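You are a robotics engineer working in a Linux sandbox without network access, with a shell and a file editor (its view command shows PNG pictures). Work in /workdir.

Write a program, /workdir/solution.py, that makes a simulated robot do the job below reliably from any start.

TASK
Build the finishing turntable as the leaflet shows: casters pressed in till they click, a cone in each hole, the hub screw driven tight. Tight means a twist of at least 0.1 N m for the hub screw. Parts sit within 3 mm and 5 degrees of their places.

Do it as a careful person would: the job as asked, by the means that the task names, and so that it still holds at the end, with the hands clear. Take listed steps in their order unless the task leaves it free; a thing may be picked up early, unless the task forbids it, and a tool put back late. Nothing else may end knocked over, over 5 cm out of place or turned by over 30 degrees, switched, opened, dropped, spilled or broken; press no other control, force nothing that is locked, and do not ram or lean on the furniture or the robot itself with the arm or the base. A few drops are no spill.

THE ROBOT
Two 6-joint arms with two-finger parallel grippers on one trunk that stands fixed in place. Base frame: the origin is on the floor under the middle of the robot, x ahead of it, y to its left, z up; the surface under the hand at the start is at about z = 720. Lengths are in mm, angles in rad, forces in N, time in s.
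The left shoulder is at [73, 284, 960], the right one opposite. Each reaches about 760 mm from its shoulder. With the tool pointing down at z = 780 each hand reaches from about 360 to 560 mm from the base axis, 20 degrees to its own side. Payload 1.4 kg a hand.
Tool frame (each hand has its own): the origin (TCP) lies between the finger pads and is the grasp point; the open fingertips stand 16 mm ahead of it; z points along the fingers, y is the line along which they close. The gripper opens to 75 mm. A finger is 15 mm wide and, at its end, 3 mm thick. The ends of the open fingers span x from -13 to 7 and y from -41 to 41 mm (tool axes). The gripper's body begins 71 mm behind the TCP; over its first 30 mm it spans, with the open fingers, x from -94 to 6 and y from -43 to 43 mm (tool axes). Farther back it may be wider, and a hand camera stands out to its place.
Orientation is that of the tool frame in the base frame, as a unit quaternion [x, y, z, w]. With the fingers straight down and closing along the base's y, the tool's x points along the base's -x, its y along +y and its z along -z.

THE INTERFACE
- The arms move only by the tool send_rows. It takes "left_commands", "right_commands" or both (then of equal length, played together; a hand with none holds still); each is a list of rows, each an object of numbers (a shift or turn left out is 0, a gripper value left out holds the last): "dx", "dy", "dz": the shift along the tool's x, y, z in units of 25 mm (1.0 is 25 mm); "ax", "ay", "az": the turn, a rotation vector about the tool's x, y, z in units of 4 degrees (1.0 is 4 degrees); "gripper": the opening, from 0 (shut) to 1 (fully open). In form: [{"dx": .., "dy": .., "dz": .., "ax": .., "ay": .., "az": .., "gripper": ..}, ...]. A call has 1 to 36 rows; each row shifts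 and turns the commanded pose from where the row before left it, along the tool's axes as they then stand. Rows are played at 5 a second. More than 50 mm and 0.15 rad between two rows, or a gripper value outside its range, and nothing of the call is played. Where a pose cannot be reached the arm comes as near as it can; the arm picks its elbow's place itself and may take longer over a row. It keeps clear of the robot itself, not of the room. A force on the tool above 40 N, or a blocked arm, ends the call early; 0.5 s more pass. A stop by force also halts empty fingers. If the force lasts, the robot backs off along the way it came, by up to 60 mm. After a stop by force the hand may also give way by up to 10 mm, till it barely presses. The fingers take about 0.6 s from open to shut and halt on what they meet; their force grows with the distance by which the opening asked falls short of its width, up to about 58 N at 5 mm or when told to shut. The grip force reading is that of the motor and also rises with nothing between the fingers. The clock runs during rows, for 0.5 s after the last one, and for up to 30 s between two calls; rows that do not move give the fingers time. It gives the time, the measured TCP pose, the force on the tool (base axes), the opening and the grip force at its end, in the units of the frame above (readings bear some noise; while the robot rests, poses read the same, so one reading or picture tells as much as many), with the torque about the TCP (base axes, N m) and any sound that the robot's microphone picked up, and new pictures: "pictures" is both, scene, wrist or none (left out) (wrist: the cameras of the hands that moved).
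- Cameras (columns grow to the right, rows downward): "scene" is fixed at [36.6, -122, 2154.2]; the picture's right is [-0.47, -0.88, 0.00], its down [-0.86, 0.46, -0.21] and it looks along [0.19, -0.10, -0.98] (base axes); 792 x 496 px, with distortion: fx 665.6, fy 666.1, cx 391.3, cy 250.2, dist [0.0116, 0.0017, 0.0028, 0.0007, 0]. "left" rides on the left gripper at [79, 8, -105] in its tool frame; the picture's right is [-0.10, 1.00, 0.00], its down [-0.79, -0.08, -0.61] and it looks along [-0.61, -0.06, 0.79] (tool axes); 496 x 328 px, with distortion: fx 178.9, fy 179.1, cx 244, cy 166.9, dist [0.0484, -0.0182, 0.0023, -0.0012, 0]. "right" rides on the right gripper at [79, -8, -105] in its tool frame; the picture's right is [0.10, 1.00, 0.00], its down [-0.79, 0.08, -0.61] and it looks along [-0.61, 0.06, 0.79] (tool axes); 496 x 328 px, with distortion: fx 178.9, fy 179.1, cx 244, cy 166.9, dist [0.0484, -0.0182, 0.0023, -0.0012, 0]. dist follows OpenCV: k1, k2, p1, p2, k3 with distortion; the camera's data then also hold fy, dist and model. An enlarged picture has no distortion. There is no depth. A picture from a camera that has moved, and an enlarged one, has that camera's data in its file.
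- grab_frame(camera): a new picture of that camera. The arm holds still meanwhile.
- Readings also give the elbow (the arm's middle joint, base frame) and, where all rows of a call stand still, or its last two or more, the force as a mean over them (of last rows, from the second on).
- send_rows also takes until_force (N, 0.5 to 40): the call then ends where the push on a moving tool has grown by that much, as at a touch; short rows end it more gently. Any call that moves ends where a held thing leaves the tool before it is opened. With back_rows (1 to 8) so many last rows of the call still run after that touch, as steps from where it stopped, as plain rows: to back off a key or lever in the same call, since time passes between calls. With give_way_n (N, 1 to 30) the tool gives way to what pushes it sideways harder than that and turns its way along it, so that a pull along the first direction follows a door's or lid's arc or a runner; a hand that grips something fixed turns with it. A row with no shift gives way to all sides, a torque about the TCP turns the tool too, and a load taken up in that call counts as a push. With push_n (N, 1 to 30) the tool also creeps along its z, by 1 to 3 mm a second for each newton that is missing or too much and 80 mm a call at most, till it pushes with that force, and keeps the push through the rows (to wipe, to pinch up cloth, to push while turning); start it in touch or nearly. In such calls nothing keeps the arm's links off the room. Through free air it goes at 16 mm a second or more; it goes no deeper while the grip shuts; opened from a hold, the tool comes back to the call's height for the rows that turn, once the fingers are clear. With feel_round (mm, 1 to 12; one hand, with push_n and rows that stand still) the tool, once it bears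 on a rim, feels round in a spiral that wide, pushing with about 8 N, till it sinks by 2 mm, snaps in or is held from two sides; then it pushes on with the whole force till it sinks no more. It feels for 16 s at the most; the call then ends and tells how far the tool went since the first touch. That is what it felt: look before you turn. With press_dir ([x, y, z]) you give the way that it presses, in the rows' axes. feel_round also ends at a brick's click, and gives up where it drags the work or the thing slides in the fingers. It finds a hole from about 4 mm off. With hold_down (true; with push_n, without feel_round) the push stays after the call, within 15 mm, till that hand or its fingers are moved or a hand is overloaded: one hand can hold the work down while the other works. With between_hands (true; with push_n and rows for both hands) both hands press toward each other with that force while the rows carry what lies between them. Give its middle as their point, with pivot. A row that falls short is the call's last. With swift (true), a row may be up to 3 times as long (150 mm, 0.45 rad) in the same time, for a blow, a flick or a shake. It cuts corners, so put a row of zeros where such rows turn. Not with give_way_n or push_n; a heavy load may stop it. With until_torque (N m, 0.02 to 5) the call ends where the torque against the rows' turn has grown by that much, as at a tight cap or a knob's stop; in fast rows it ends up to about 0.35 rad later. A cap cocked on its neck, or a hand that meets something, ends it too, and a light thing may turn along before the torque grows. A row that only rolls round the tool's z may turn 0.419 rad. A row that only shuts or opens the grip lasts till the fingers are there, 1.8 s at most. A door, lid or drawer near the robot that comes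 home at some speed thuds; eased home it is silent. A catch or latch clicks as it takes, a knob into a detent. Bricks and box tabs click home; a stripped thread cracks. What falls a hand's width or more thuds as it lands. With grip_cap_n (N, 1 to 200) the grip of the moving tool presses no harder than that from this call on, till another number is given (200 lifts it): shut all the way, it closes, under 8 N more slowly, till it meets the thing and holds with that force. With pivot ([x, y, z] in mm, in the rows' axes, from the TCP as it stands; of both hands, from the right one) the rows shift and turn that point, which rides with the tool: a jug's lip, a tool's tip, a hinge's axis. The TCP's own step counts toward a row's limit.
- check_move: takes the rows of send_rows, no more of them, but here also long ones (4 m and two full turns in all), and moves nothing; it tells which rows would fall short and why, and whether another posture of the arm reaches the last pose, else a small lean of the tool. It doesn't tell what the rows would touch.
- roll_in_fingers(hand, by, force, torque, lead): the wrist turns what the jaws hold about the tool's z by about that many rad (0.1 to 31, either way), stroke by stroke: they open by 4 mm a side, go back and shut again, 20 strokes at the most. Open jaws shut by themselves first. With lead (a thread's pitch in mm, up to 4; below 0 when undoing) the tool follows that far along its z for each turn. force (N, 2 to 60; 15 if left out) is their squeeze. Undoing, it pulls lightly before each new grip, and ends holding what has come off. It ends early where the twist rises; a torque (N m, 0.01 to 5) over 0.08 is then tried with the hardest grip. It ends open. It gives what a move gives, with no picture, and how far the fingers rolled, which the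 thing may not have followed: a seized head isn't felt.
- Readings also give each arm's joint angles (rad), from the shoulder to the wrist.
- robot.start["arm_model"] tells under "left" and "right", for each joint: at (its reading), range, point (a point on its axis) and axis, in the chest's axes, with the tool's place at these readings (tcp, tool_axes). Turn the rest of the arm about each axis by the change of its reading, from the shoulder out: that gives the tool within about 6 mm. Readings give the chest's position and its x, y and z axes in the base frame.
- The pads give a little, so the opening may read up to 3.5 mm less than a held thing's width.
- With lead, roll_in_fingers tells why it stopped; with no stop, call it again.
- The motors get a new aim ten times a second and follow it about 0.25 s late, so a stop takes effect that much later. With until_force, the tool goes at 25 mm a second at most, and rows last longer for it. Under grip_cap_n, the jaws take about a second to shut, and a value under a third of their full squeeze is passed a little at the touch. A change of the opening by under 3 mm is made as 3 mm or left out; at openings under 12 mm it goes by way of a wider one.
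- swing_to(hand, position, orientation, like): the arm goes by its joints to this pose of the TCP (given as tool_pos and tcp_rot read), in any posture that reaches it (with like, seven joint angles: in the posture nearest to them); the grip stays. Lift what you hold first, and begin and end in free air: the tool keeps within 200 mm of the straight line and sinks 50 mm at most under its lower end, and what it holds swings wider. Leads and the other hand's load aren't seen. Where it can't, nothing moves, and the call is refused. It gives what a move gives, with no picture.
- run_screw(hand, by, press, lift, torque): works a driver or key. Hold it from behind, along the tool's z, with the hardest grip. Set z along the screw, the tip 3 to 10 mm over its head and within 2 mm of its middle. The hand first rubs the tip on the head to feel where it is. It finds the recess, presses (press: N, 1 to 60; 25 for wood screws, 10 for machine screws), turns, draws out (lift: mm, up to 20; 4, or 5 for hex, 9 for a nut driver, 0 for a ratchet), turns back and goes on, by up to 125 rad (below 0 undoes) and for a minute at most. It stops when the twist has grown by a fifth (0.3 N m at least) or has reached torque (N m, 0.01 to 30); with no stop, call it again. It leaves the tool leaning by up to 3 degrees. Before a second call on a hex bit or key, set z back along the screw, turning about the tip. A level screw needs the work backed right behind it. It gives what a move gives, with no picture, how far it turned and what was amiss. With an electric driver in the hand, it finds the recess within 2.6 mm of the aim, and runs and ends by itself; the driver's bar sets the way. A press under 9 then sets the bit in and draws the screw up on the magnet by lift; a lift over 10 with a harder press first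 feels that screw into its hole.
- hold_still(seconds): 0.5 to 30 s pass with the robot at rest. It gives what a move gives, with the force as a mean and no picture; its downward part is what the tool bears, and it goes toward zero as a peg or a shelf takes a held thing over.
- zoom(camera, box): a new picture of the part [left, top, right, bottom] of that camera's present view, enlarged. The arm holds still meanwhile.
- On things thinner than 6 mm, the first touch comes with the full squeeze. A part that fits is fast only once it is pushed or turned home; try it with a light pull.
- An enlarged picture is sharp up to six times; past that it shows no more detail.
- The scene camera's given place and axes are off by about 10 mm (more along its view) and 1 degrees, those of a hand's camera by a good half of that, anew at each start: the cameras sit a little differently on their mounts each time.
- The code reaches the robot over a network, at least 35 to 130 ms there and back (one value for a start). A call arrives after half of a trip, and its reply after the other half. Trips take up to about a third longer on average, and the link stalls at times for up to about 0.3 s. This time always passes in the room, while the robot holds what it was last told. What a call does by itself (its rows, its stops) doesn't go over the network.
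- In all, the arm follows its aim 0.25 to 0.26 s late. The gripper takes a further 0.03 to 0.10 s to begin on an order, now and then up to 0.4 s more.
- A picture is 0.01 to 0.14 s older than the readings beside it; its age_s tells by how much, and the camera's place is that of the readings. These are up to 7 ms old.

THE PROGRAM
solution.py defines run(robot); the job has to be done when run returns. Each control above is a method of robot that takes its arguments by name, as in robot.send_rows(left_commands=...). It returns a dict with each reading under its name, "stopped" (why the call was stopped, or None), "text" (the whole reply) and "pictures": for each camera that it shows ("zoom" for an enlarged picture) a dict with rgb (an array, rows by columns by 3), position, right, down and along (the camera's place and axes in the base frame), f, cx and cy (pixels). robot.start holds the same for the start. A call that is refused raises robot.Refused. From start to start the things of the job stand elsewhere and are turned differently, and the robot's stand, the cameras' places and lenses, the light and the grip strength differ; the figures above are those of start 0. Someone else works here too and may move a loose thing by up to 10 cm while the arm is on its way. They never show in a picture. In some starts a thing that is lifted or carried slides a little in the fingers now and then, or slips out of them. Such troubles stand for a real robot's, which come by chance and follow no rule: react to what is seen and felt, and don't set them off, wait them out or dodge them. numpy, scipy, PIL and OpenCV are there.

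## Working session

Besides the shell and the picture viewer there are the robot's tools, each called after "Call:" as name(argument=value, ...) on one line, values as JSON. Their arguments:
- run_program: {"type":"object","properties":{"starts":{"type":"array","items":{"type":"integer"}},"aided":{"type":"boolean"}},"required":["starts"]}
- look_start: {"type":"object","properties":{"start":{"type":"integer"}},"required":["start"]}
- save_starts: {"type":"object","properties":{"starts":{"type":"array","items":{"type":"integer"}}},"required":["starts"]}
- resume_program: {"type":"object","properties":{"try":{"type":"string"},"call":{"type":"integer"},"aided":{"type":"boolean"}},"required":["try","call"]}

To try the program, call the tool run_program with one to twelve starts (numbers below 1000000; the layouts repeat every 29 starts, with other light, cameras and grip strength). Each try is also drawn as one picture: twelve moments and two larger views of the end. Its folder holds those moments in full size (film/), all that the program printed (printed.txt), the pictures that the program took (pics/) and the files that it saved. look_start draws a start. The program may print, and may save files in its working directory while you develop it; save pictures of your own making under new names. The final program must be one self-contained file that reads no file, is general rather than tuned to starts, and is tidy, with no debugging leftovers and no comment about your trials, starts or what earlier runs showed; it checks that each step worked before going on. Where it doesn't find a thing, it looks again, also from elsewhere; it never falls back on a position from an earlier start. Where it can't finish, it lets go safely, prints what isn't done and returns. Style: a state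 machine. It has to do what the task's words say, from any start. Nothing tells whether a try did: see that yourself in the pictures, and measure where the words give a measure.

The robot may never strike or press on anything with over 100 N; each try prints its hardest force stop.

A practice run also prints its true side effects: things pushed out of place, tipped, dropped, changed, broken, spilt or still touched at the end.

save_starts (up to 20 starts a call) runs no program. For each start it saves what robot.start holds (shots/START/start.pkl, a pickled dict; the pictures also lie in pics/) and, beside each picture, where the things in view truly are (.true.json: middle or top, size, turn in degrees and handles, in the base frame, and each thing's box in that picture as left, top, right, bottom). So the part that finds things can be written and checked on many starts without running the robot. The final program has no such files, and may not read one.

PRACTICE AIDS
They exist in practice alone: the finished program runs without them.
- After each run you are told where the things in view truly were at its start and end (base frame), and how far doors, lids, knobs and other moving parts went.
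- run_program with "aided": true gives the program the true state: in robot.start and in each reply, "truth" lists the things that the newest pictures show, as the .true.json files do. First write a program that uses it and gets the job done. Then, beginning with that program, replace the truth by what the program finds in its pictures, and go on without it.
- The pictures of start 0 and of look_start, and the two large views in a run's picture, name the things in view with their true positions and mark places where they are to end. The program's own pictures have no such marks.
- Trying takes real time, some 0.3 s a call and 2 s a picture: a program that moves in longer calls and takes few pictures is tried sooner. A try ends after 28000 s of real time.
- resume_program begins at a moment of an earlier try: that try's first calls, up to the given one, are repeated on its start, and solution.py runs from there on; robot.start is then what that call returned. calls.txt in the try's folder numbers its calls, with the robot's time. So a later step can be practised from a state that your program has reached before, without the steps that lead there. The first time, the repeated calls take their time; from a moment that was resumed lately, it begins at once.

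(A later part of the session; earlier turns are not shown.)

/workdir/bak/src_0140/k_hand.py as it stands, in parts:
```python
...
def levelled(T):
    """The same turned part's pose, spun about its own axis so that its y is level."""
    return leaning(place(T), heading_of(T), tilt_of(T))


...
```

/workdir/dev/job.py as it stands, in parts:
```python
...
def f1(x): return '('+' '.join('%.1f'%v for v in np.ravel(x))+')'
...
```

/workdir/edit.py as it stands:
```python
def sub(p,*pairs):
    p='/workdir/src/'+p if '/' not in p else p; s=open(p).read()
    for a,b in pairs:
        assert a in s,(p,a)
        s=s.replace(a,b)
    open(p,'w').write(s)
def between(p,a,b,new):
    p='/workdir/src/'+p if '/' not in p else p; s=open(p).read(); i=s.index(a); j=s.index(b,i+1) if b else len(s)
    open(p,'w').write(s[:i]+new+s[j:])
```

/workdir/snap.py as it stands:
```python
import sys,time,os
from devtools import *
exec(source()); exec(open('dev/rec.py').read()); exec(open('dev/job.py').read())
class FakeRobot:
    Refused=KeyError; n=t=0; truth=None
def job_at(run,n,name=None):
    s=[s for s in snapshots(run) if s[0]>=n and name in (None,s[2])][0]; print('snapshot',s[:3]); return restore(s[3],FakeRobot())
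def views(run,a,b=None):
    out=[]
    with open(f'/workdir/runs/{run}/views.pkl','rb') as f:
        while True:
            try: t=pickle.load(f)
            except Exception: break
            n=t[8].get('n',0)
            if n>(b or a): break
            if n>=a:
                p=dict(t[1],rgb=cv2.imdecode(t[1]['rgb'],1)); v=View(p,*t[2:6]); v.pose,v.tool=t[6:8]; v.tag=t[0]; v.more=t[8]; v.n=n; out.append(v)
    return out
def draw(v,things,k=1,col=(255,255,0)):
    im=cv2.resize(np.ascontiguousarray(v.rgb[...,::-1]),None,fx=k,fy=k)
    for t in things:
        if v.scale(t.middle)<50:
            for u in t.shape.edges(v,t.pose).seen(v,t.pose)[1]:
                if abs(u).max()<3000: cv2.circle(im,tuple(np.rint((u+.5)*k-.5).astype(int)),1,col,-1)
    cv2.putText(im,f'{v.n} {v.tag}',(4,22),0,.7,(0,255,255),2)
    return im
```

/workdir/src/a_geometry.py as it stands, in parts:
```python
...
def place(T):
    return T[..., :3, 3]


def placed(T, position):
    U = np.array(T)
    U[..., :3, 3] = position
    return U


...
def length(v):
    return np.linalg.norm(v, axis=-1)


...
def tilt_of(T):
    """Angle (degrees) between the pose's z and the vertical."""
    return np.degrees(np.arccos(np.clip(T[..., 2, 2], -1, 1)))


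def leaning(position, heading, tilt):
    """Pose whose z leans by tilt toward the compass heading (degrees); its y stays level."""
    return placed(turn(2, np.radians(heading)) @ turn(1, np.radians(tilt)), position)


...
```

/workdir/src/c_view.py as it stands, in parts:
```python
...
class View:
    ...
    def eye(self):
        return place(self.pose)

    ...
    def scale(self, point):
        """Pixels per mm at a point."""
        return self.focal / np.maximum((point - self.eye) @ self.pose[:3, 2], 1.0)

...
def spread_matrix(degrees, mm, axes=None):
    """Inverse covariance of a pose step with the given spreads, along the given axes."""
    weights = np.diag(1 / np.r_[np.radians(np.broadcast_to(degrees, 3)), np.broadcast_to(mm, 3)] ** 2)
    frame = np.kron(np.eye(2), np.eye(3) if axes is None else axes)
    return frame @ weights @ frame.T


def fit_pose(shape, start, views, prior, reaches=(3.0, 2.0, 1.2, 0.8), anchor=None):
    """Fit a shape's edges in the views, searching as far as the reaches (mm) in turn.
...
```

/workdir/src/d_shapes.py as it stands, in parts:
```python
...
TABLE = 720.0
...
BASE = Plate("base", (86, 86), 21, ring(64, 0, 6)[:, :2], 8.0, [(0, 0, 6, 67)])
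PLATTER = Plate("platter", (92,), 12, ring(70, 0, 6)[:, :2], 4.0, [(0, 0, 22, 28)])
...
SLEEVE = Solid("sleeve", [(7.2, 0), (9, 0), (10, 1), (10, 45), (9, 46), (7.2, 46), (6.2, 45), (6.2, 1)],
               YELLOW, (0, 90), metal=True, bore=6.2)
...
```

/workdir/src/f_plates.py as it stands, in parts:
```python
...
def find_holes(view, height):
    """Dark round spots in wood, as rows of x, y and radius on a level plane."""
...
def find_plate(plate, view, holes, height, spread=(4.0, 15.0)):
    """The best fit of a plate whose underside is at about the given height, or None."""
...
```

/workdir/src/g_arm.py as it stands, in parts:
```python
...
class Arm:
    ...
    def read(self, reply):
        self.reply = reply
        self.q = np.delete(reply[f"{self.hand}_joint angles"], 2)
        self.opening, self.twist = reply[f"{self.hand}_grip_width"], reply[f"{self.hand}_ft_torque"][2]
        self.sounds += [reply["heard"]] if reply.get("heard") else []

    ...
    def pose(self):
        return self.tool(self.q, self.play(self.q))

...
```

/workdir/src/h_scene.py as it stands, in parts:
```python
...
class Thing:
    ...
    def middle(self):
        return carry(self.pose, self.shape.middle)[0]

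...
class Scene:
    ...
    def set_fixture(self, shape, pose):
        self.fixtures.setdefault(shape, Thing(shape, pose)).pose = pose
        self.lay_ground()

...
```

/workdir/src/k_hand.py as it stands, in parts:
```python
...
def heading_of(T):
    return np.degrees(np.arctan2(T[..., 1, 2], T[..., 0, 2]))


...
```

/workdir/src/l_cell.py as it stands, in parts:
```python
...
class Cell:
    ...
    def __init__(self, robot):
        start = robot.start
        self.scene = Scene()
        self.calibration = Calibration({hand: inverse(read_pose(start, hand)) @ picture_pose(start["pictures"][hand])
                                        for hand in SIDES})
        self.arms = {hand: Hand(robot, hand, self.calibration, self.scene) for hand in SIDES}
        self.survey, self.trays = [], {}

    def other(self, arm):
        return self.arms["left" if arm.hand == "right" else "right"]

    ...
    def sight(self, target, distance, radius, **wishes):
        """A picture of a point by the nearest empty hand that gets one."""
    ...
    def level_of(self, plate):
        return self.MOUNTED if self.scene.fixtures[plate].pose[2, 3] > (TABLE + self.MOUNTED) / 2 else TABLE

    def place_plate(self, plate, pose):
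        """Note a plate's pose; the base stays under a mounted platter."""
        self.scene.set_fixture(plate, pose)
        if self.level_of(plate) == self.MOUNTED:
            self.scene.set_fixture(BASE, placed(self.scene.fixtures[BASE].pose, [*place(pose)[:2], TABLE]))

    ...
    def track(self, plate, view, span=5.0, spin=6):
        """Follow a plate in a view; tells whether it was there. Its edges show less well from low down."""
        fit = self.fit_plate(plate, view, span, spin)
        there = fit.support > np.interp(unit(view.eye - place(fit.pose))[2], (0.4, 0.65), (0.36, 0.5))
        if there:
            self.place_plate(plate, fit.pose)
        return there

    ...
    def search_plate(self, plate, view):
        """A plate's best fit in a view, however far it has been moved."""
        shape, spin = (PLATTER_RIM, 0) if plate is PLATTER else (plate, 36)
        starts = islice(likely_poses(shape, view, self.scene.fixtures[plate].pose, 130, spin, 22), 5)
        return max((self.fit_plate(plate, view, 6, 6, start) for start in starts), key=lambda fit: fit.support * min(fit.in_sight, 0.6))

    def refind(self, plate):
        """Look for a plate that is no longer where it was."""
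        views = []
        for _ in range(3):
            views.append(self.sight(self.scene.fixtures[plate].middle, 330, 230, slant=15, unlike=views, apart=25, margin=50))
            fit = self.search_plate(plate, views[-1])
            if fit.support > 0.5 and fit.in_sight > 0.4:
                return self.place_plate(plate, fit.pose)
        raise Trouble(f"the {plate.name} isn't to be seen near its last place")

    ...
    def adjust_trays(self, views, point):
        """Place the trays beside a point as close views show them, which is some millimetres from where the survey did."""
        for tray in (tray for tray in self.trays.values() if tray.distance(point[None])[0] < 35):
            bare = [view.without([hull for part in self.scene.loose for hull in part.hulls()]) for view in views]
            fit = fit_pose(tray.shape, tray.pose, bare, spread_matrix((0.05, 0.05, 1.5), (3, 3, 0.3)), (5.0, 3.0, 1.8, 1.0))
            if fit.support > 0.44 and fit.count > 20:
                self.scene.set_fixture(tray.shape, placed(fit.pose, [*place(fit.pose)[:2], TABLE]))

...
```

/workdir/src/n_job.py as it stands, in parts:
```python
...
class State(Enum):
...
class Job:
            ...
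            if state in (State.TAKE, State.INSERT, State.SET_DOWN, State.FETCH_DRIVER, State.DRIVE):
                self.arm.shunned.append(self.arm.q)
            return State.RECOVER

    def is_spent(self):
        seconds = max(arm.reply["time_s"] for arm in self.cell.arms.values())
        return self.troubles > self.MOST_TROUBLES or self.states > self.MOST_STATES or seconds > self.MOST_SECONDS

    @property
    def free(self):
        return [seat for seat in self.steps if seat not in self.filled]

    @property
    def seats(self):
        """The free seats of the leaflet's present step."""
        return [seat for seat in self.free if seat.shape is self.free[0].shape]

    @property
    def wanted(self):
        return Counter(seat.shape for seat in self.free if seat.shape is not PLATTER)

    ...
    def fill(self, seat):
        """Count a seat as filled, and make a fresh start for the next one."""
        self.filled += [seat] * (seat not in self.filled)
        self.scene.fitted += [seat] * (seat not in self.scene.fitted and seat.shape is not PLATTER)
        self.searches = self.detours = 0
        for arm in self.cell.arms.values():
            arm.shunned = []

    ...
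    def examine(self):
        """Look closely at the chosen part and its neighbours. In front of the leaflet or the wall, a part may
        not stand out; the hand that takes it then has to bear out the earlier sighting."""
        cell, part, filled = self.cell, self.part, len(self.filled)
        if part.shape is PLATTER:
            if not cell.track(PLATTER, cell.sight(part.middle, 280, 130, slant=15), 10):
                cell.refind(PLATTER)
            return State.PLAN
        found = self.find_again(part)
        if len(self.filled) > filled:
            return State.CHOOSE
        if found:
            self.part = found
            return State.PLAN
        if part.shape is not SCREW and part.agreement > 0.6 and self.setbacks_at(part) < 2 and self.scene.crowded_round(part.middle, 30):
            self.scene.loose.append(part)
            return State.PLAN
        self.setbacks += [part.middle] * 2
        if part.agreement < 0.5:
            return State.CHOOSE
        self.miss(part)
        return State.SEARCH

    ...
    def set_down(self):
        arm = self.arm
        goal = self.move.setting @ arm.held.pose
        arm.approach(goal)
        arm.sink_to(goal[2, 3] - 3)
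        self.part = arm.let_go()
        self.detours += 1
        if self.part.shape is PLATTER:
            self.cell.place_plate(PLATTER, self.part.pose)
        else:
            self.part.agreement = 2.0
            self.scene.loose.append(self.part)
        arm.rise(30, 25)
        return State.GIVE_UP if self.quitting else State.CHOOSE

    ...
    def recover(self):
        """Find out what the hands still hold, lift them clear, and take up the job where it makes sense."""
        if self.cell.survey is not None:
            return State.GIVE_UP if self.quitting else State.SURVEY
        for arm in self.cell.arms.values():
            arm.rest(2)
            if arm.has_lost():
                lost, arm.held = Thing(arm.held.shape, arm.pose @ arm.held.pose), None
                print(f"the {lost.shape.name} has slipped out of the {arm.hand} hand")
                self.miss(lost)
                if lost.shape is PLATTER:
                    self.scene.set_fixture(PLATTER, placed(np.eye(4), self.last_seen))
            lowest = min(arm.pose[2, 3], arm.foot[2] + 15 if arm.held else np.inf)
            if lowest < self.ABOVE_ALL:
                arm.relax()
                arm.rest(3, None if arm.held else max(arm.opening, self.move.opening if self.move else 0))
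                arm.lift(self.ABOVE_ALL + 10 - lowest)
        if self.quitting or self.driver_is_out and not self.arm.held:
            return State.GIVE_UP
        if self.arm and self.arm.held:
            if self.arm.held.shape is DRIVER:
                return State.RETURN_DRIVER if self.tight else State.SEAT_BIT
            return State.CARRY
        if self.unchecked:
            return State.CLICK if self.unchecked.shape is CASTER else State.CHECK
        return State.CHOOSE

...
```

View /workdir/view/a.png

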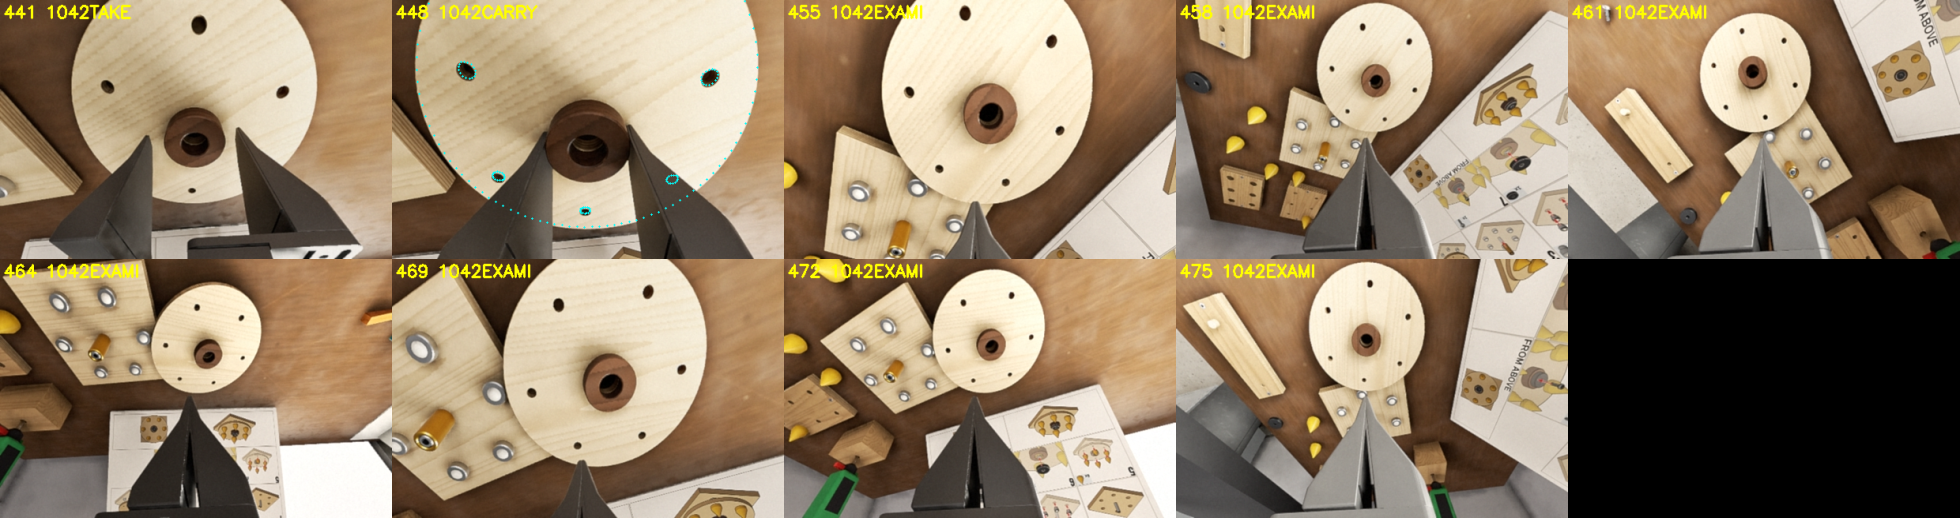

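```bash
cd /workdir && cat src/f_plates.py; grep -n "def edge_score" -A22 src/c_view.py; grep -n "^PLATTER\|^BASE\|^PLATTER_RIM\|^for \|^[A-Z_]*\.[a-z]*" -A1 src/d_shapes.py; grep -n "level_of\|MOUNTED" src/*.py dev/job.py
```

```text
# ---------------------------------------------------------------- finding the wooden plates

def find_holes(view, height):
    """Dark round spots in wood, as rows of x, y and radius on a level plane."""
    red = view.smooth[..., 0]
    size = int(np.clip(26 * view.scale(view.at_height(view.size / 2, height)), 25, 121)) | 1
    around = cv2.morphologyEx(red, cv2.MORPH_CLOSE, np.ones((size, size), np.uint8))
    dark = ((red < 0.66 * around) & (around > 50) & (view.clear > 0)).astype(np.uint8)
    holes = []
    for contour in cv2.findContours(dark, cv2.RETR_LIST, cv2.CHAIN_APPROX_NONE)[0]:
        if not 8 <= len(contour) <= 4 * size:
            continue
        rim = view.at_height(contour[:, 0], height)[:, :2]
        middle = (rim.min(0) + rim.max(0)) / 2
        radii = length(rim - middle)
        radius = radii.mean() + 0.5 / view.scale(np.r_[middle, height])
        if 2.5 < radius < 11.5 and radii.std() < 0.22 * radius:
            holes.append(np.r_[middle, radius])
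    return np.array(holes).reshape(-1, 3)


def match_holes(plate, holes, least):
    """Ways to lay a plate's hole pattern on found holes: (pattern indices, found holes, heading, middle)."""
    found = holes[abs(holes[:, 2] / plate.hole_radius - 1) < 0.3]
    if not least <= len(found) <= 40:
        return []
    spots, pattern = found[:, 0] + 1j * found[:, 1], plate.holes[:, 0] + 1j * plate.holes[:, 1]
    i, j = np.triu_indices(len(spots), 1)
    a, b = np.nonzero(~np.eye(len(pattern), dtype=bool))
    factor = (spots[j] - spots[i])[:, None] / (pattern[b] - pattern[a])
    middle = spots[i][:, None] - factor * pattern[a]
    fits = abs(abs(factor) - 1) < 0.14
    factor, middle = factor[fits], middle[fits]
    gaps = abs((middle[:, None] + factor[:, None] * pattern)[..., None] - spots)
    near = gaps.min(2) < 7.0
    matches = []
    for k in np.argsort(-(near * (1 - gaps.min(2) / 30)).sum(1)):
        if near[k].sum() < least or len(matches) == 3:
            break
        if all(abs(middle[k] - other[3]) > 20 for other in matches):
            matches.append((np.nonzero(near[k])[0], found[gaps[k].argmin(1)[near[k]]], np.angle(factor[k]), middle[k]))
    return matches


def find_plate(plate, view, holes, height, spread=(4.0, 15.0)):
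    """The best fit of a plate whose underside is at about the given height, or None."""
    best, least = None, 0.7 if plate in (CASTER_TRAY, CONE_TRAY) else 0.55
    prior = spread_matrix((spread[0], spread[0], 60), (100, 100, spread[1]))
    for indices, found, heading, middle in match_holes(plate, holes, 4):
        pixels = view.project(np.c_[found[:, :2], np.full(len(found), height + plate.thickness)])
        level = T = leaning([middle.real, middle.imag, height], np.degrees(heading), 0)
        points = np.array([plate.hole(index) for index in indices])
        for _ in range(4):
            gap = (pixels - view.project(carry(T, points))).ravel()
            J = np.array([(view.project(carry(nudged(T, 1e-4 * e), points)) - pixels).ravel() + gap
                          for e in np.eye(6)]).T / 1e-4
            T = nudged(T, np.linalg.solve(J.T @ J + prior, J.T @ gap + prior @ step_between(T, level)))
        square = len(plate.half) == 2 and plate.half[0] == plate.half[1]
        for angle in (0, 60, 120) if square else (0,):
            start = T @ turn(2, np.radians(angle))
            fit = fit_pose(plate, start, [view], prior, (2.5, 1.5, 1.0), level @ turn(2, np.radians(angle)))
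            if fit.in_sight > 0.45 and fit.support > least and (best is None or fit.support > best.support):
                best = fit
    return best


LEVEL = spread_matrix((0.05, 0.05, 30), (30, 30, 0.1))


def darkest(views, point):
    """The brightness of the darkest spot round a point, in the views that show it."""
    spots = point + grid(range(-5, 6), range(-5, 6), [0])
    shown = [view for view in views if view.scale(point) < 50 and view.open_at(view.project(spots)).all()]
    return np.median([sample(view.smooth, view.project(spots))[:, 0].min() for view in shown] or [128])


def find_outline(plate, views, ignored):
    """A plate's best fit among the likeliest places on the table, told by its outline and turned to suit its first hole.
    The ignored cells of the coarse raster speak neither for nor against it."""
    (seen, bare), (_, wood) = (from_above(views, TABLE + plate.thickness, colour) for colour in (BARE, WOOD))
    wooden = np.where((seen > 0.05) & ~ignored, wood - bare, 0).astype(np.float32)
    span, headings = COARSE.cell * np.arange(-34, 35), range(0, 180, 5)
    matches, fits, points = [], [], COARSE.points(TABLE)
    for heading in headings:
        depth = plate.distance(carry(turn(2, -np.radians(heading)), grid(span, span, plate.middle[:, 2]))).reshape(len(span), -1)
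        inside, around = depth < -2, (depth > 4) & (depth < 20)
        matches.append(cv2.filter2D(wooden, -1, (inside / inside.sum() - around / around.sum()).astype(np.float32)))
    match, best_heading = np.max(matches, 0), np.argmax(matches, 0)
    for _ in range(3):
        cell = np.unravel_index(match.argmax(), match.shape)
        fits.append(fit_pose(plate, leaning(points[cell], headings[best_heading[cell]], 0), views, LEVEL, (8.0, 4.0, 2.0, 1.2)))
        match[length(points - points[cell]) < plate.extent] = -2
        if max(fit.support for fit in fits) > 0.45:
            break
    fit = max(fits, key=lambda fit: fit.support)
    fit.pose = min(fit.pose, fit.pose @ turn(2, np.pi), key=lambda T: darkest(views, place(T @ shift(*plate.hole(0)))))
    return fit


def likely_poses(shape, view, pose, span, spin, steps=4):
    """Distinct level poses, the likeliest first, that lie up to so many steps, a span (mm) and a spin (degrees) from a pose."""
    across = np.linspace(-span, span, 2 * steps + 1)
    gap = max(0.6 * span / steps, 1.5)
    x, y, angle = grid(across, across, np.linspace(-spin, spin, 2 * int(spin / (1.3 * gap)) + 1)).T
    poses, edges = shift(x, y) @ pose @ turn(2, np.radians(angle)), shape.edges(view, pose)
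    merit = np.concatenate([edge_score(edges, some, view, gap) for some in np.array_split(poses, len(poses) // 1000 + 1)])
    merit -= 0.01 * ((x ** 2 + y ** 2) / span ** 2 + (angle / max(spin, 1)) ** 2)
    while merit.max() > -1:
        best = merit.argmax()
        yield poses[best]
        merit[(np.hypot(x - x[best], y - y[best]) < 4 * gap) & (abs(angle - angle[best]) < 3 * gap)] = -1


def cone_votes(view, poses):
    """How yellow (-1 to 1; 0 if hidden) a view is where cones would stand at these poses."""
    uv = view.project(carry(poses, np.r_[ring(9, 15, 8), ring(6, 24, 6), ring(2, 33, 3)]))
    return (view.open_at(uv) * (2 * sample(view.colours()[..., YELLOW].copy(), uv) - 1)).mean(-1)


def turn_platter(view, T, filled):
    """The platter's pose, turned to suit the cones and empty holes that a view shows;
    filled tells in which holes cones are expected."""
    angles = np.arange(0, 360, 1.5)
    turned = T @ turn(2, np.radians(angles))
    poses = turned @ shift(*PLATTER.hole(0))
    cones = cone_votes(view, poses @ shift(z=-8))
    holes = edge_score(Edges.circle(PLATTER.hole_radius, 0, 16, contrast=1), poses, view.without_yellow(), 1.3) - 0.3
    away = np.minimum(angles, 360 - angles)
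    merit = -0.15 * np.minimum(away / 15, 1) - 0.15 * np.minimum(away / 60, 1.5)
    for k, full in enumerate(filled):
        merit += np.roll(np.maximum(cones * (1 if full else 0.6), holes * (0.6 if full else 1)), -k * len(angles) // 6)
    return turned[merit.argmax()]


def find_driver(views):
    """The poses of the driver's block and of the driver standing in it, or None."""
    bars = []
    for view in views:
        maps = view.colours()
        beside_green = cv2.dilate((maps[..., GREEN] > 0.7).astype(np.uint8), disc(view.focal / 18))
        rows, columns = np.nonzero(maps[..., RED] * beside_green * view.clear)
        if len(rows) > 3:
            bars.append((view, view.at_height([np.median(columns), np.median(rows)], DRIVER.REST + DRIVER.BAR[:, 2].mean())))
    if not bars:
        return None
    views, bar = [view for view, _ in bars], np.median([point for _, point in bars], axis=0)
    across = np.arange(-45, 46, 3.0)
    spots = grid(bar[0] + across, bar[1] + across, [TABLE], range(0, 180, 10))
    poses = leaning(spots[:, :3], spots[:, 3], 0)
    scores = np.zeros(len(poses))
    for heading in range(0, 180, 10):
        some = spots[:, 3] == heading
        scores[some] = sum(edge_score(BLOCK.edges(view, placed(poses[some][0], bar * [1, 1, 0] + [0, 0, TABLE])), poses[some], view, 3.0)
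                           for view in views)
    block = fit_pose(BLOCK, poses[scores.argmax()], views, LEVEL, (5.0, 3.0, 1.5, 1.0))
    away = place(block.pose) - bar
    start = leaning([*place(block.pose)[:2], DRIVER.REST], np.degrees(np.arctan2(away[1], away[0])), 0)
    driver = fit_pose(DRIVER, start, views, spread_matrix((0.5, 0.5, 10), 0.5))
    return (block.pose, driver.pose) if block.support > 0.35 else None


def pin(view, shape, pose, others, span=7.0):
    """Shift a view's camera by up to a span (mm) so that it shows a shape at its pose; other things help to find it."""
    across = np.linspace(-span, span, 21)
    moves = shift(*(grid(across, across, [0]) @ view.pose[:3, :3].T).T)
    scores = sum(edge_score(thing.edges(view, T), moves @ T, view, span / 9) for thing, T in [(shape, pose), *others])
    view.pose = inverse(moves[scores.argmax()]) @ view.pose
    fit = fit_pose(shape, pose, [view], spread_matrix(1, (2, 2, 0.3), view.pose[:3, :3]), (2.0, 1.2, 0.8, 0.6))
    view.pose = shift(*(carry(pose, shape.middle) - carry(fit.pose, shape.middle))[0]) @ view.pose
    return fit.support


def find_bit(views, guess, span):
    """The pose of the driver's bit, up to a span (mm) off the guess, and how well the views bear it out."""
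    lines = []
    for view in views:
        sight = unit((place(guess) - view.eye) * [1, 1, 0])
        poses = np.array([nudged(guess, np.r_[sight * np.radians(lean), np.cross([0, 0, offset], sight)])
                          for offset, lean in grid(np.arange(-span, span, 0.4), np.arange(-4, 4.1, 0.4))])
        start = poses[edge_score(SHAFT.edges(view, guess), poses, view, 0.6).argmax()]
        lines.append(fit_pose(SHAFT, start, [view], spread_matrix(1, (3, 3, 0.1)), (1.5, 1, 0.6)))
    information = spread_matrix(4, (10, 10, 0.01)) + sum(line.information for line in lines)
    pose = nudged(guess, np.linalg.solve(information, sum(line.information @ step_between(guess, line.pose) for line in lines)))
    poses = pose @ shift(z=np.arange(-span, span, 0.4))
    pose = poses[sum(edge_score(BIT.edges(view, pose), poses, view, 0.8) for view in views).argmax()]
    pose = fit_pose(BIT, pose, views, spread_matrix(0.01, (0.01, 0.01, 2)), (1.5, 1, 0.6)).pose
    return pose, min(line.support for line in lines)
208:def edge_score(edges, poses, view, gap_mm):
209-    """For each of many poses, how well the edges part different colours; hidden points count as fair."""
210-    world, uv, normal = edges.seen(view, poses)
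211-    across = normal * np.maximum(gap_mm * view.scale(world), 1.0)[..., None]
212-    strength = edge_strength(sample(view.smooth, uv - across), sample(view.smooth, uv + across), edges.contrast)
213-    return np.where(view.open_at(uv), np.tanh(strength / 0.2), 0.3).mean(-1)
214-
215-
216-class Fit:
217-    """A fitted pose, the information (6 x 6) that the pictures gave, the share of the shape's edge
218-    points that were in sight, their number to a view, and the share of them that met an edge."""
219-
220-    def __init__(self, pose, information=np.zeros((6, 6)), in_sight=0.0, count=0, support=0.0):
221-        self.pose, self.information, self.in_sight, self.count, self.support = pose, information, in_sight, count, support
222-
223-
224-def spread_matrix(degrees, mm, axes=None):
225-    """Inverse covariance of a pose step with the given spreads, along the given axes."""
226-    weights = np.diag(1 / np.r_[np.radians(np.broadcast_to(degrees, 3)), np.broadcast_to(mm, 3)] ** 2)
227-    frame = np.kron(np.eye(2), np.eye(3) if axes is None else axes)
228-    return frame @ weights @ frame.T
229-
230-
268:BASE = Plate("base", (86, 86), 21, ring(64, 0, 6)[:, :2], 8.0, [(0, 0, 6, 67)])
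269:PLATTER = Plate("platter", (92,), 12, ring(70, 0, 6)[:, :2], 4.0, [(0, 0, 22, 28)])
270:PLATTER_RIM = Plate("platter's rim", PLATTER.half, PLATTER.thickness, (), 0)
271-CASTER_TRAY = Plate("caster tray", (48, 78), 18, grid([-27, 27], [-54, 0, 54]), 8.7, [(0, y, 4.5, 19) for y in (-71, 71)])
src/l_cell.py:9:    MOUNTED, REACH = TABLE + 35, 780
src/l_cell.py:112:    def level_of(self, plate):
src/l_cell.py:113:        return self.MOUNTED if self.scene.fixtures[plate].pose[2, 3] > (TABLE + self.MOUNTED) / 2 else TABLE
src/l_cell.py:118:        if self.level_of(plate) == self.MOUNTED:
src/l_cell.py:130:            level = leaning([*place(start)[:2], self.level_of(plate)], np.degrees(np.arctan2(start[1, 0], start[0, 0])), 0)
src/n_job.py:133:        if self.cell.level_of(PLATTER) == TABLE:
src/n_job.py:397:            self.cell.place_plate(PLATTER, placed(part.pose, [*place(part.pose)[:2], self.cell.MOUNTED]))
```

```bash
cd /workdir && cat > t94.py <<'EOF'
exec(open('snap.py').read())
run='037_start1042'; vs=views(run,452,536); fits=[]
for v in vs:
    t0=time.time(); h=find_holes(v,TABLE+25); f=find_plate(PLATTER,v,h,TABLE+13,(15,30))
    print(v.n,v.hand,len(h),'%.2f'%v.scale(np.array([507,172,745.])),f and (f1(place(f.pose)),'t%.1f h%.0f sup %.2f'%(tilt_of(f.pose),heading_of(f.pose),f.support)))
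    if f: fits.append((v,f))
for (a,fa),(b,fb) in list(zip(fits,fits[1:]))[:8]:
    f=fit_pose(PLATTER,fa.pose,[a,b],spread_matrix(5,10),(5,3,1.5,1)); print(a.n,b.n,f1(place(f.pose)),'t%.1f h%.0f sup %.2f'%(tilt_of(f.pose),heading_of(f.pose),f.support))
EOF
python t94.py
```

```text
455 left 14 1.41 ('(503.9 171.3 732.1)', 't6.9 h91 sup 0.93')
458 left 18 0.78 ('(502.5 170.9 731.9)', 't6.4 h93 sup 0.88')
461 left 20 0.77 ('(502.3 173.0 731.6)', 't7.3 h90 sup 0.94')
464 left 11 0.74 ('(504.3 170.4 732.2)', 't7.3 h92 sup 0.93')
469 left 12 1.37 ('(502.8 170.7 731.0)', 't7.0 h91 sup 0.94')
472 left 16 0.76 ('(502.6 171.2 731.7)', 't6.7 h94 sup 0.92')
475 left 9 0.78 ('(502.7 171.7 731.6)', 't6.6 h90 sup 0.86')
478 left 23 0.77 ('(502.8 171.5 732.6)', 't7.6 h92 sup 0.91')
483 left 9 1.39 ('(503.3 171.5 732.1)', 't7.3 h92 sup 0.97')
486 left 20 0.77 ('(503.1 173.6 733.0)', 't7.3 h93 sup 0.92')
489 left 18 0.78 ('(503.2 170.4 732.0)', 't6.3 h96 sup 0.88')
492 left 11 0.74 ('(504.0 170.9 731.6)', 't7.1 h92 sup 0.93')
497 left 13 1.37 ('(503.0 170.8 730.9)', 't7.1 h91 sup 0.94')
500 left 15 0.76 ('(503.4 171.5 731.6)', 't6.8 h94 sup 0.92')
503 left 10 0.78 ('(503.9 170.6 732.5)', 't6.4 h90 sup 0.86')
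506 left 24 0.77 ('(503.6 171.7 732.2)', 't7.6 h93 sup 0.91')
511 left 9 1.39 ('(504.1 171.6 733.0)', 't7.3 h93 sup 0.96')
514 left 23 0.77 ('(502.8 172.7 733.6)', 't7.4 h93 sup 0.91')
517 left 16 0.78 ('(503.5 171.0 732.6)', 't6.5 h97 sup 0.87')
520 left 12 0.74 ('(504.0 171.4 731.7)', 't7.1 h92 sup 0.94')
525 left 11 1.37 ('(503.4 170.4 731.2)', 't7.1 h91 sup 0.95')
528 left 17 0.76 ('(502.9 171.4 731.6)', 't6.9 h94 sup 0.92')
531 left 11 0.78 ('(504.1 170.3 732.4)', 't6.6 h91 sup 0.83')
534 left 26 0.77 ('(503.3 171.4 732.6)', 't7.5 h93 sup 0.92')
455 458 (503.8 171.3 731.9) t6.9 h92 sup 0.74
458 461 (502.4 172.1 733.0) t7.2 h87 sup 0.75
461 464 (502.3 171.5 734.8) t7.8 h88 sup 0.63
464 469 (502.9 170.7 731.2) t7.1 h90 sup 0.67
469 472 (502.8 170.8 731.1) t7.1 h92 sup 0.89
472 475 (502.7 171.5 731.5) t7.0 h93 sup 0.86
475 478 (502.7 171.7 731.7) t7.1 h93 sup 0.87
478 483 (503.2 171.5 732.1) t7.3 h92 sup 0.92
```

```bash
cd /workdir && cat > e.py <<'EOF'
from edit import *
sub('l_cell.py',
("""        self.survey, self.trays = [], {}
""","""        self.survey, self.trays, self.levels = [], {}, {BASE: TABLE, PLATTER: TABLE}
"""),
("""    def level_of(self, plate):
        return self.MOUNTED if self.scene.fixtures[plate].pose[2, 3] > (TABLE + self.MOUNTED) / 2 else TABLE

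""","""    @property
    def platter_is_mounted(self):
        return self.levels[PLATTER] == self.MOUNTED

"""),
("""        if self.level_of(plate) == self.MOUNTED:
            self.scene.set_fixture(BASE, placed(self.scene.fixtures[BASE].pose, [*place(pose)[:2], TABLE]))
""","""        if plate is PLATTER and self.platter_is_mounted:
            self.scene.set_fixture(BASE, placed(self.scene.fixtures[BASE].pose, [*place(pose)[:2], TABLE]))

    def lay_platter(self, pose, level):
        \"\"\"Note that the platter has come to lie at a level, or anyhow (None). Mounted, it hides the casters.\"\"\"
        self.levels[PLATTER] = level
        self.place_plate(PLATTER, pose if level is None else levelled(pose, level))
        if self.platter_is_mounted:
            self.scene.fitted = [seat for seat in self.scene.fitted if seat.shape is SLEEVE]
"""),
("""            level = leaning([*place(start)[:2], self.level_of(plate)], np.degrees(np.arctan2(start[1, 0], start[0, 0])), 0)
            return fit_pose(shape, start, [view], spread_matrix((0.5, 0.5, 3), (3, 3, 2)), (2.5, 1.5, 1.0, 0.6), level)
""","""            anchor = start if self.levels[plate] is None else levelled(start, self.levels[plate])
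            return fit_pose(shape, start, [view], spread_matrix((0.5, 0.5, 3), (3, 3, 2)), (2.5, 1.5, 1.0, 0.6), anchor)
"""),
("""    def refind(self, plate):""","""    def spot_platter(self, view):
        \"\"\"Find the loose platter by its holes; after a fall it may lean on something, or sit on its sleeve.\"\"\"
        fit = find_plate(PLATTER, view, find_holes(view, TABLE + 25), TABLE + 13, (15, 30))
        if fit:
            spot, flat = place(fit.pose), tilt_of(fit.pose) < 3
            seat = [*self.scene.fixtures[BASE].middle[:2], self.MOUNTED]
            self.lay_platter(fit.pose, TABLE if flat and spot[2] < TABLE + 7 else self.MOUNTED if flat and length(spot - seat) < 10 else None)
        return bool(fit)

    def refind(self, plate):"""),
("""            fit = self.search_plate(plate, views[-1])
""","""            if plate is PLATTER and not self.platter_is_mounted and self.spot_platter(views[-1]):
                return None
            fit = self.search_plate(plate, views[-1])
"""),
("self.scene.set_fixture(tray.shape, placed(fit.pose, [*place(fit.pose)[:2], TABLE]))","self.scene.set_fixture(tray.shape, levelled(fit.pose, TABLE))"))
sub('n_job.py',
("if self.cell.level_of(PLATTER) == TABLE:","if not self.cell.platter_is_mounted:"),
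("""            if not cell.track(PLATTER, cell.sight(part.middle, 280, 130, slant=15), 10):
                cell.refind(PLATTER)
            return State.PLAN
""","""            if cell.levels[PLATTER] is None or not cell.track(PLATTER, cell.sight(part.middle, 280, 130, slant=15), 10):
                cell.refind(PLATTER)
            if not cell.platter_is_mounted:
                return State.PLAN
            self.fill(self.seats[0])
            return State.CHOOSE
"""),
("""            self.cell.place_plate(PLATTER, self.part.pose)
""","""            self.cell.lay_platter(self.part.pose, TABLE)
"""),
("""            self.cell.place_plate(PLATTER, placed(part.pose, [*place(part.pose)[:2], self.cell.MOUNTED]))
            self.scene.fitted = [other for other in self.scene.fitted if other.shape is SLEEVE]
""","""            self.cell.lay_platter(part.pose, self.cell.MOUNTED)
"""),
("self.scene.set_fixture(PLATTER, placed(np.eye(4), self.last_seen))","self.cell.lay_platter(placed(np.eye(4), self.last_seen), None)"))
EOF
python e.py; sed -n 1,95p src/a_geometry.py
```

```text
import copy
from collections import Counter, namedtuple
from enum import Enum, auto
from itertools import islice

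import cv2
import numpy as np
from scipy.spatial.transform import Rotation

cv2.setNumThreads(1)


# ---------------------------------------------------------------- poses (4 x 4, mm)

def turn(axis, angle):
    """Pose(s) turned about axis 0, 1 or 2."""
    angle = np.asarray(angle, float)
    T = np.tile(np.eye(4), angle.shape + (1, 1))
    i, j = (axis + 1) % 3, (axis + 2) % 3
    T[..., i, i] = T[..., j, j] = np.cos(angle)
    T[..., j, i] = np.sin(angle)
    T[..., i, j] = -T[..., j, i]
    return T


def shift(x=0.0, y=0.0, z=0.0):
    """Pose(s) shifted by x, y, z."""
    p = np.stack(np.broadcast_arrays(x, y, z), -1).astype(float)
    T = np.tile(np.eye(4), p.shape[:-1] + (1, 1))
    T[..., :3, 3] = p
    return T


def inverse(T):
    U = np.array(T)
    U[..., :3, :3] = np.swapaxes(T[..., :3, :3], -1, -2)
    U[..., :3, 3] = -(U[..., :3, :3] @ T[..., :3, 3:])[..., 0]
    return U


def carry(T, points):
    """Points (n x 3) taken through pose(s) T."""
    return points @ np.swapaxes(T[..., :3, :3], -1, -2) + T[..., None, :3, 3]


def place(T):
    return T[..., :3, 3]


def placed(T, position):
    U = np.array(T)
    U[..., :3, 3] = position
    return U


def raised(T, height):
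    return shift(z=height) @ T


def nudged(T, step):
    """T turned about its own origin by step[:3] and shifted by step[3:], in the outer axes."""
    U = np.array(T)
    U[:3, :3] = cv2.Rodrigues(np.array(step[:3], float))[0] @ T[:3, :3]
    U[:3, 3] += step[3:]
    return U


def step_between(A, B):
    """The step for which nudged(A, step) is B."""
    return np.r_[Rotation.from_matrix(B[:3, :3] @ A[:3, :3].T).as_rotvec(), place(B) - place(A)]


def length(v):
    return np.linalg.norm(v, axis=-1)


def unit(v):
    return v / np.maximum(length(v), 1e-9)[..., None]


def ring(radius, z, count, centre=(0.0, 0.0)):
    a = np.arange(count) * 2 * np.pi / count
    return np.c_[centre[0] + radius * np.cos(a), centre[1] + radius * np.sin(a), np.full(count, float(z))]


def grid(*axes):
    """All combinations of the values along the axes, one to a row."""
    return np.stack(np.meshgrid(*axes, indexing="ij"), -1).reshape(-1, len(axes))


def tilt_of(T):
    """Angle (degrees) between the pose's z and the vertical."""
    return np.degrees(np.arccos(np.clip(T[..., 2, 2], -1, 1)))
```

```bash
cd /workdir && sed -n 156,212p src/d_shapes.py; sed -n 256,302p src/d_shapes.py; grep -n -A28 "FETCH_DRIVER" runs/037_start1038/out.txt | cut -c1-130 | tail -32
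```

```text
            out, up = unit(b - a)[::-1] * [1, -1]
            cosine = (a[0] - (eye[2] - a[1]) * up / max(out, 0.01)) / max(length(eye[:2]), 1e-6)
            if out > 0.2 and length(b - a) > 1.5 and abs(cosine) < 1:
                for side in (-1, 1):
                    around = turn(2, np.arctan2(eye[1], eye[0]) + side * np.arccos(cosine))
                    start, end, normal = carry(around, np.array([(a[0], 0, a[1]), (b[0], 0, b[1]), (out, 0, up)]))
                    parts.append(Edges.line(start, end, normal, int(length(b - a) / 1.6) + 1))
        edges = Edges.join(parts)
        return edges[~self.hides(edges.points, unit(eye - edges.points))]

    def hulls(self, T):
        return [carry(T, self.hull)]

    def distance(self, points):
        flat = np.stack([length(points[..., :2]), points[..., 2]], -1)
        sides = self.faces[:, 0] > -0.5
        return (flat @ self.faces[sides].T - (self.faces * self.outer).sum(1)[sides]).max(-1)


class Rod(Solid):
    """A turned part that is told by its lengthwise edges alone."""

    def edges(self, view, T):
        edges = super().edges(view, T)
        return edges[abs(edges.tangents[:, 2]) > 0.9]


class Driver:
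    """The electric driver; its origin is the tip of its bit, and its grip pads face along y."""

    name = "driver"
    BODY = np.array([[-20.0, -19.7, 114.0], [20.0, 19.7, 244.0]])
    BAR = np.array([[-28.0, -4.0, 98.0], [20.0, 4.0, 106.0]])
    SHAFT_RADIUS, COLLAR, REST = 3.4, (14.0, 87.0), TABLE + 6
    APPROACH, DRAW = 75.0, 78.0
    extent, middle = 245.0, np.array([[0, 0, 120.0]])
    spheres = np.r_[grid([0], [0], np.arange(3.4, 87, 8), [SHAFT_RADIUS]), grid([0], [0], [110, 140, 170, 200, 225], [29])]

    def edges(self, view, T):
        eye = carry(inverse(T), view.eye[None])[0]
        body = Edges.box(*self.BODY, eye, outline_only=True)
        body.points[:, :2] *= 1 - 0.05 * abs(np.sin(2 * np.arctan2(eye[1], eye[0])))
        bar = Edges.box(self.BAR[0], self.BAR[1] * [-0.8, 1, 1], eye, outline_only=True)
        return Edges.join([body[body.points[:, 2] < 235], bar[bar.points[:, 0] < -16.1]])

    def emboss(self, ground, T):
        FINE.fill(ground, carry(T, ring(self.COLLAR[0], 0, 12)), T[2, 3] + self.BODY[1, 2])

    def hulls(self, T):
        collar = np.r_[ring(self.COLLAR[0], self.COLLAR[1], 12), ring(self.COLLAR[0], self.BODY[0, 2], 12)]
        shaft = np.r_[ring(self.SHAFT_RADIUS, 0, 8), ring(self.SHAFT_RADIUS, self.COLLAR[1], 8)]
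        return [carry(T, points) for points in (grid(*self.BODY.T), grid(*self.BAR.T), collar, shaft)]

    def distance(self, points):
        return np.minimum.reduce([box_distance(points, *self.BODY), box_distance(points, *self.BAR),
                                  pillar_distance(points, 0, 0, self.COLLAR[0], 0, self.BODY[0, 2])])

class Balls:
    """Spheres given as rows of x, y, z and radius."""

    def __init__(self, spheres):
        self.spheres, self.middle = spheres, spheres[:, :3].mean(0)[None]
        self.extent = (length(spheres[:, :3] - self.middle) + spheres[:, 3]).max()

    def distance(self, points):
        return np.minimum.reduce([length(points - ball[:3]) - ball[3] for ball in self.spheres])


FINGERS, DRIVER = Fingers(), Driver()
BASE = Plate("base", (86, 86), 21, ring(64, 0, 6)[:, :2], 8.0, [(0, 0, 6, 67)])
PLATTER = Plate("platter", (92,), 12, ring(70, 0, 6)[:, :2], 4.0, [(0, 0, 22, 28)])
PLATTER_RIM = Plate("platter's rim", PLATTER.half, PLATTER.thickness, (), 0)
CASTER_TRAY = Plate("caster tray", (48, 78), 18, grid([-27, 27], [-54, 0, 54]), 8.7, [(0, y, 4.5, 19) for y in (-71, 71)])
CONE_TRAY = Plate("cone tray", (53, 88), 18, grid([-30, 30], [-60, 0, 60]), 4.7, [(0, y, 4.5, 19) for y in (-81, 81)])
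HUB_TRAY = Plate("hub tray", (28, 85), 18, [(0, -60)], 3.5, [(0, 56, 5.5, 30), (0, -78, 4.5, 19), (0, 78, 4.5, 19)], 10.0)
BLOCK = Block("driver block", (35, 52.5), 70, [(0, 0)], 4.5)

CONE = Solid("cone", [(0, 0), (2.9, 0), (3.9, 1), (3.9, 8), (14, 8), (14, 17.8), (1, 45.6), (0, 46)], YELLOW, (0, 38, 115))
CASTER = Solid("caster", [(0, 0), (6.7, 0), (7.9, 1.2), (7.9, 10), (11, 10), (11, 19), (10, 20), (6.2, 20), (4.5, 22.4),
                          (2, 23.7), (0, 24)], STEEL, (0, 72), (90, 155, 180), metal=True)
SLEEVE = Solid("sleeve", [(7.2, 0), (9, 0), (10, 1), (10, 45), (9, 46), (7.2, 46), (6.2, 45), (6.2, 1)],
               YELLOW, (0, 90), metal=True, bore=6.2)
WASHER = Solid("washer", [(3.3, 3.6), (10.2, 3.6), (10.2, 0.8), (11, 0), (17, 0), (17, 8), (16, 9), (4.1, 9), (3.3, 8.2)],
               BLACK, (0, 90, 180), metal=True, bore=3.3)
SCREW = Solid("screw", [(0, 0), (2.9, 0), (2.9, 16), (5.4, 16), (5.4, 18.5), (4, 20), (0, 20)], STEEL, (81, 180), metal=True)
HEAD = Solid("screw head", [(0, 13), (2.9, 13), *SCREW.profile[2:]], STEEL, ())
BIT = Solid("bit", [(0, 0), (0.8, 0), (2.8, 8.5), (2.8, 24.5), (3.4, 25), (3.4, 86), (8.5, 86), (14.3, 94), (14.3, 113), (0, 113)], STEEL, ())
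SHAFT = Rod("shaft", BIT.profile, STEEL, ())


def handled(shape, width, grips, stages, weight):
    """Tell how a part is handled: its width (mm) between the fingers, the heights on its axis at which they
    take it, the tilts at which it may be set down on the table, and its weight (N)."""
    shape.width, shape.grips, shape.stages, shape.weight = width, grips, stages, weight


handled(CONE, 28, [15], (0, 41, 115), 0.1)
handled(CASTER, 22, [17], (0, 72, 100), 0.3)
handled(SLEEVE, 20, [36], (0, 90), 0.7)
handled(WASHER, 34, [6, 3], (0, 12, 90, 95, 180), 0.1)
handled(SCREW, 10.8, [17.5], (81,), 0.05)
handled(PLATTER, 44, [19.5], (0,), 2.0)
handled(DRIVER, 43, range(150, 200, 8), (), 4.3)
KIT = {CASTER: 6, SLEEVE: 1, CONE: 6, WASHER: 1, SCREW: 1}
507:#855 1331s cpu146 FETCH_DRIVER  0
508-    steer 1 (1.8 0.2 0.2) -> (-0.3 -0.5 0.0)  J3 1.81
509-    grip 41.9
510-#862 1348s cpu147 SEAT_BIT  0
511-    plate platter 0.82 sight 1.00 (-0.0 -1.9 -0.0 -0.8) #868
512-    pin 0.63
513-    pin 0.64
514-    bit 0.68 vs guess (6.7 2.7 2.2) miss (0.9 2.8 27.1) tilt 0.4
515-    steer 2 (-2.3 -0.8 -1.3) -> (-0.1 0.1 0.1) tilt 0.3 J3 2.11
516-    pin 0.64
517-    pin 0.65
518-    bit 0.73 vs guess (0.0 -2.4 -1.0) miss (1.0 -1.9 4.1) tilt 0.5
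519-    steer 7 (0.4 2.5 1.9) -> (-1.5 1.6 1.2) tilt 0.1 J3 2.12
520-    pin 0.64
521-    pin 0.62
522-    bit 0.70 vs guess (-0.0 3.1 1.9) miss (1.4 1.5 4.6) tilt 0.3
523-    pin 0.58
524-    pin 0.66
525-    bit 0.73 vs guess (-0.3 -0.5 -1.0) miss (-0.6 -0.1 -2.1) tilt 1.1
526-#897 1429s cpu150 DRIVE  0
527-    HEARD click #917
528-#918 1458s cpu150 RETURN_DRIVER  0
529-    steer 5 (-1.2 -1.6 -3.1) -> (0.5 1.0 -2.8) tilt 1.3 J3 1.67
530-    lowered 3.9 #928
531-#932 1485s cpu150 CHOOSE  0
532-#932 1485s cpu150 REVIEW  0
533-    plate platter 0.72 sight 0.97 (-0.4 -1.9 -0.3 -0.3) #934
534-    plate platter 0.71 sight 0.99 (-0.0 -0.0 -1.4 0.1) #936
535-    seat True 1.6 mm 1.9 deg 0.60 (1.0 1.0) (402 -48 782) 
```

```bash
cd /workdir && sed -n 95,112p src/a_geometry.py; grep -H -E "left the tool|has left the fingers" runs/0[23]*/out.txt | cut -c1-110 | sed 's/runs.//; s/.out.txt//; s/the [a-z]* arm was stopped: //' ; grep -h "has slipped" runs/0[23]*/out.txt | awk '{print $2}' | sort | uniq -c; ls runs | grep -c -E "^0(2[89]|3)"
```

```text
def leaning(position, heading, tilt):
    """Pose whose z leans by tilt toward the compass heading (degrees); its y stays level."""
    return placed(turn(2, np.radians(heading)) @ turn(1, np.radians(tilt)), position)


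FINGERS_DOWN = np.diag([-1.0, 1.0, -1.0, 1.0])


def hand_pose(position, yaw, pitch):
    """Tool pose whose fingers point down and, by pitch, toward the heading yaw (degrees)."""
    return leaning(position, yaw, -np.asarray(pitch)) @ FINGERS_DOWN


# ---------------------------------------------------------------- arm kinematics

SIDES = {"left": 1.0, "right": -1.0}
SHOULDER_OUT, UPPER_ARM, FOREARM, WRIST = 20.0, 264.0, (245.0, 60.0), 74.0
029_start5:TAKE: stopped in row 6 (left hand): the held thing left the 
030_start10:CARRY: stopped in row 7 (right hand): the held thing left 
030_start9:TAKE: stopped in row 6 (right hand): the held thing left th
031_start12:CARRY: stopped in row 7 (left hand): the held thing left th
031_start12:CARRY: stopped in row 6 (left hand): the held thing left th
031_start14:INSERT: stopped in row 8 (left hand): the held thing left t
031_start8:CARRY: stopped in row 8 (right hand): the held thing left t
033_start14:INSERT: stopped in row 7 (right hand): the held thing left
033_start28:TAKE: stopped in row 6 (right hand): the held thing left t
033_start28:CARRY: stopped in row 6 (right hand): the held thing left 
033_start28:CARRY: stopped in row 16 (left hand): the held thing left t
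033_start28:CARRY: stopped in row 31 (left hand): the held thing left t
033_start4:CARRY: stopped in row 23 (left hand): the held thing left th
033_start5:CARRY: stopped in row 10 (right hand): the held thing left 
035_start29:CARRY: stopped in row 9 (right hand): the held thing left 
035_start29:SET_DOWN: stopped in row 8 (left hand): the held thing left
035_start50:TAKE: stopped in row 6 (left hand): the held thing left the
036_start67:INSERT: stopped in row 7 (left hand): the held thing left t
036_start73:INSERT: stopped in row 9 (left hand): the held thing left t
037_start1042:CARRY: stopped in row 16 (left hand): the held thing left
     10 caster
      3 cone
      3 platter
      1 screw
      3 sleeve
77
```

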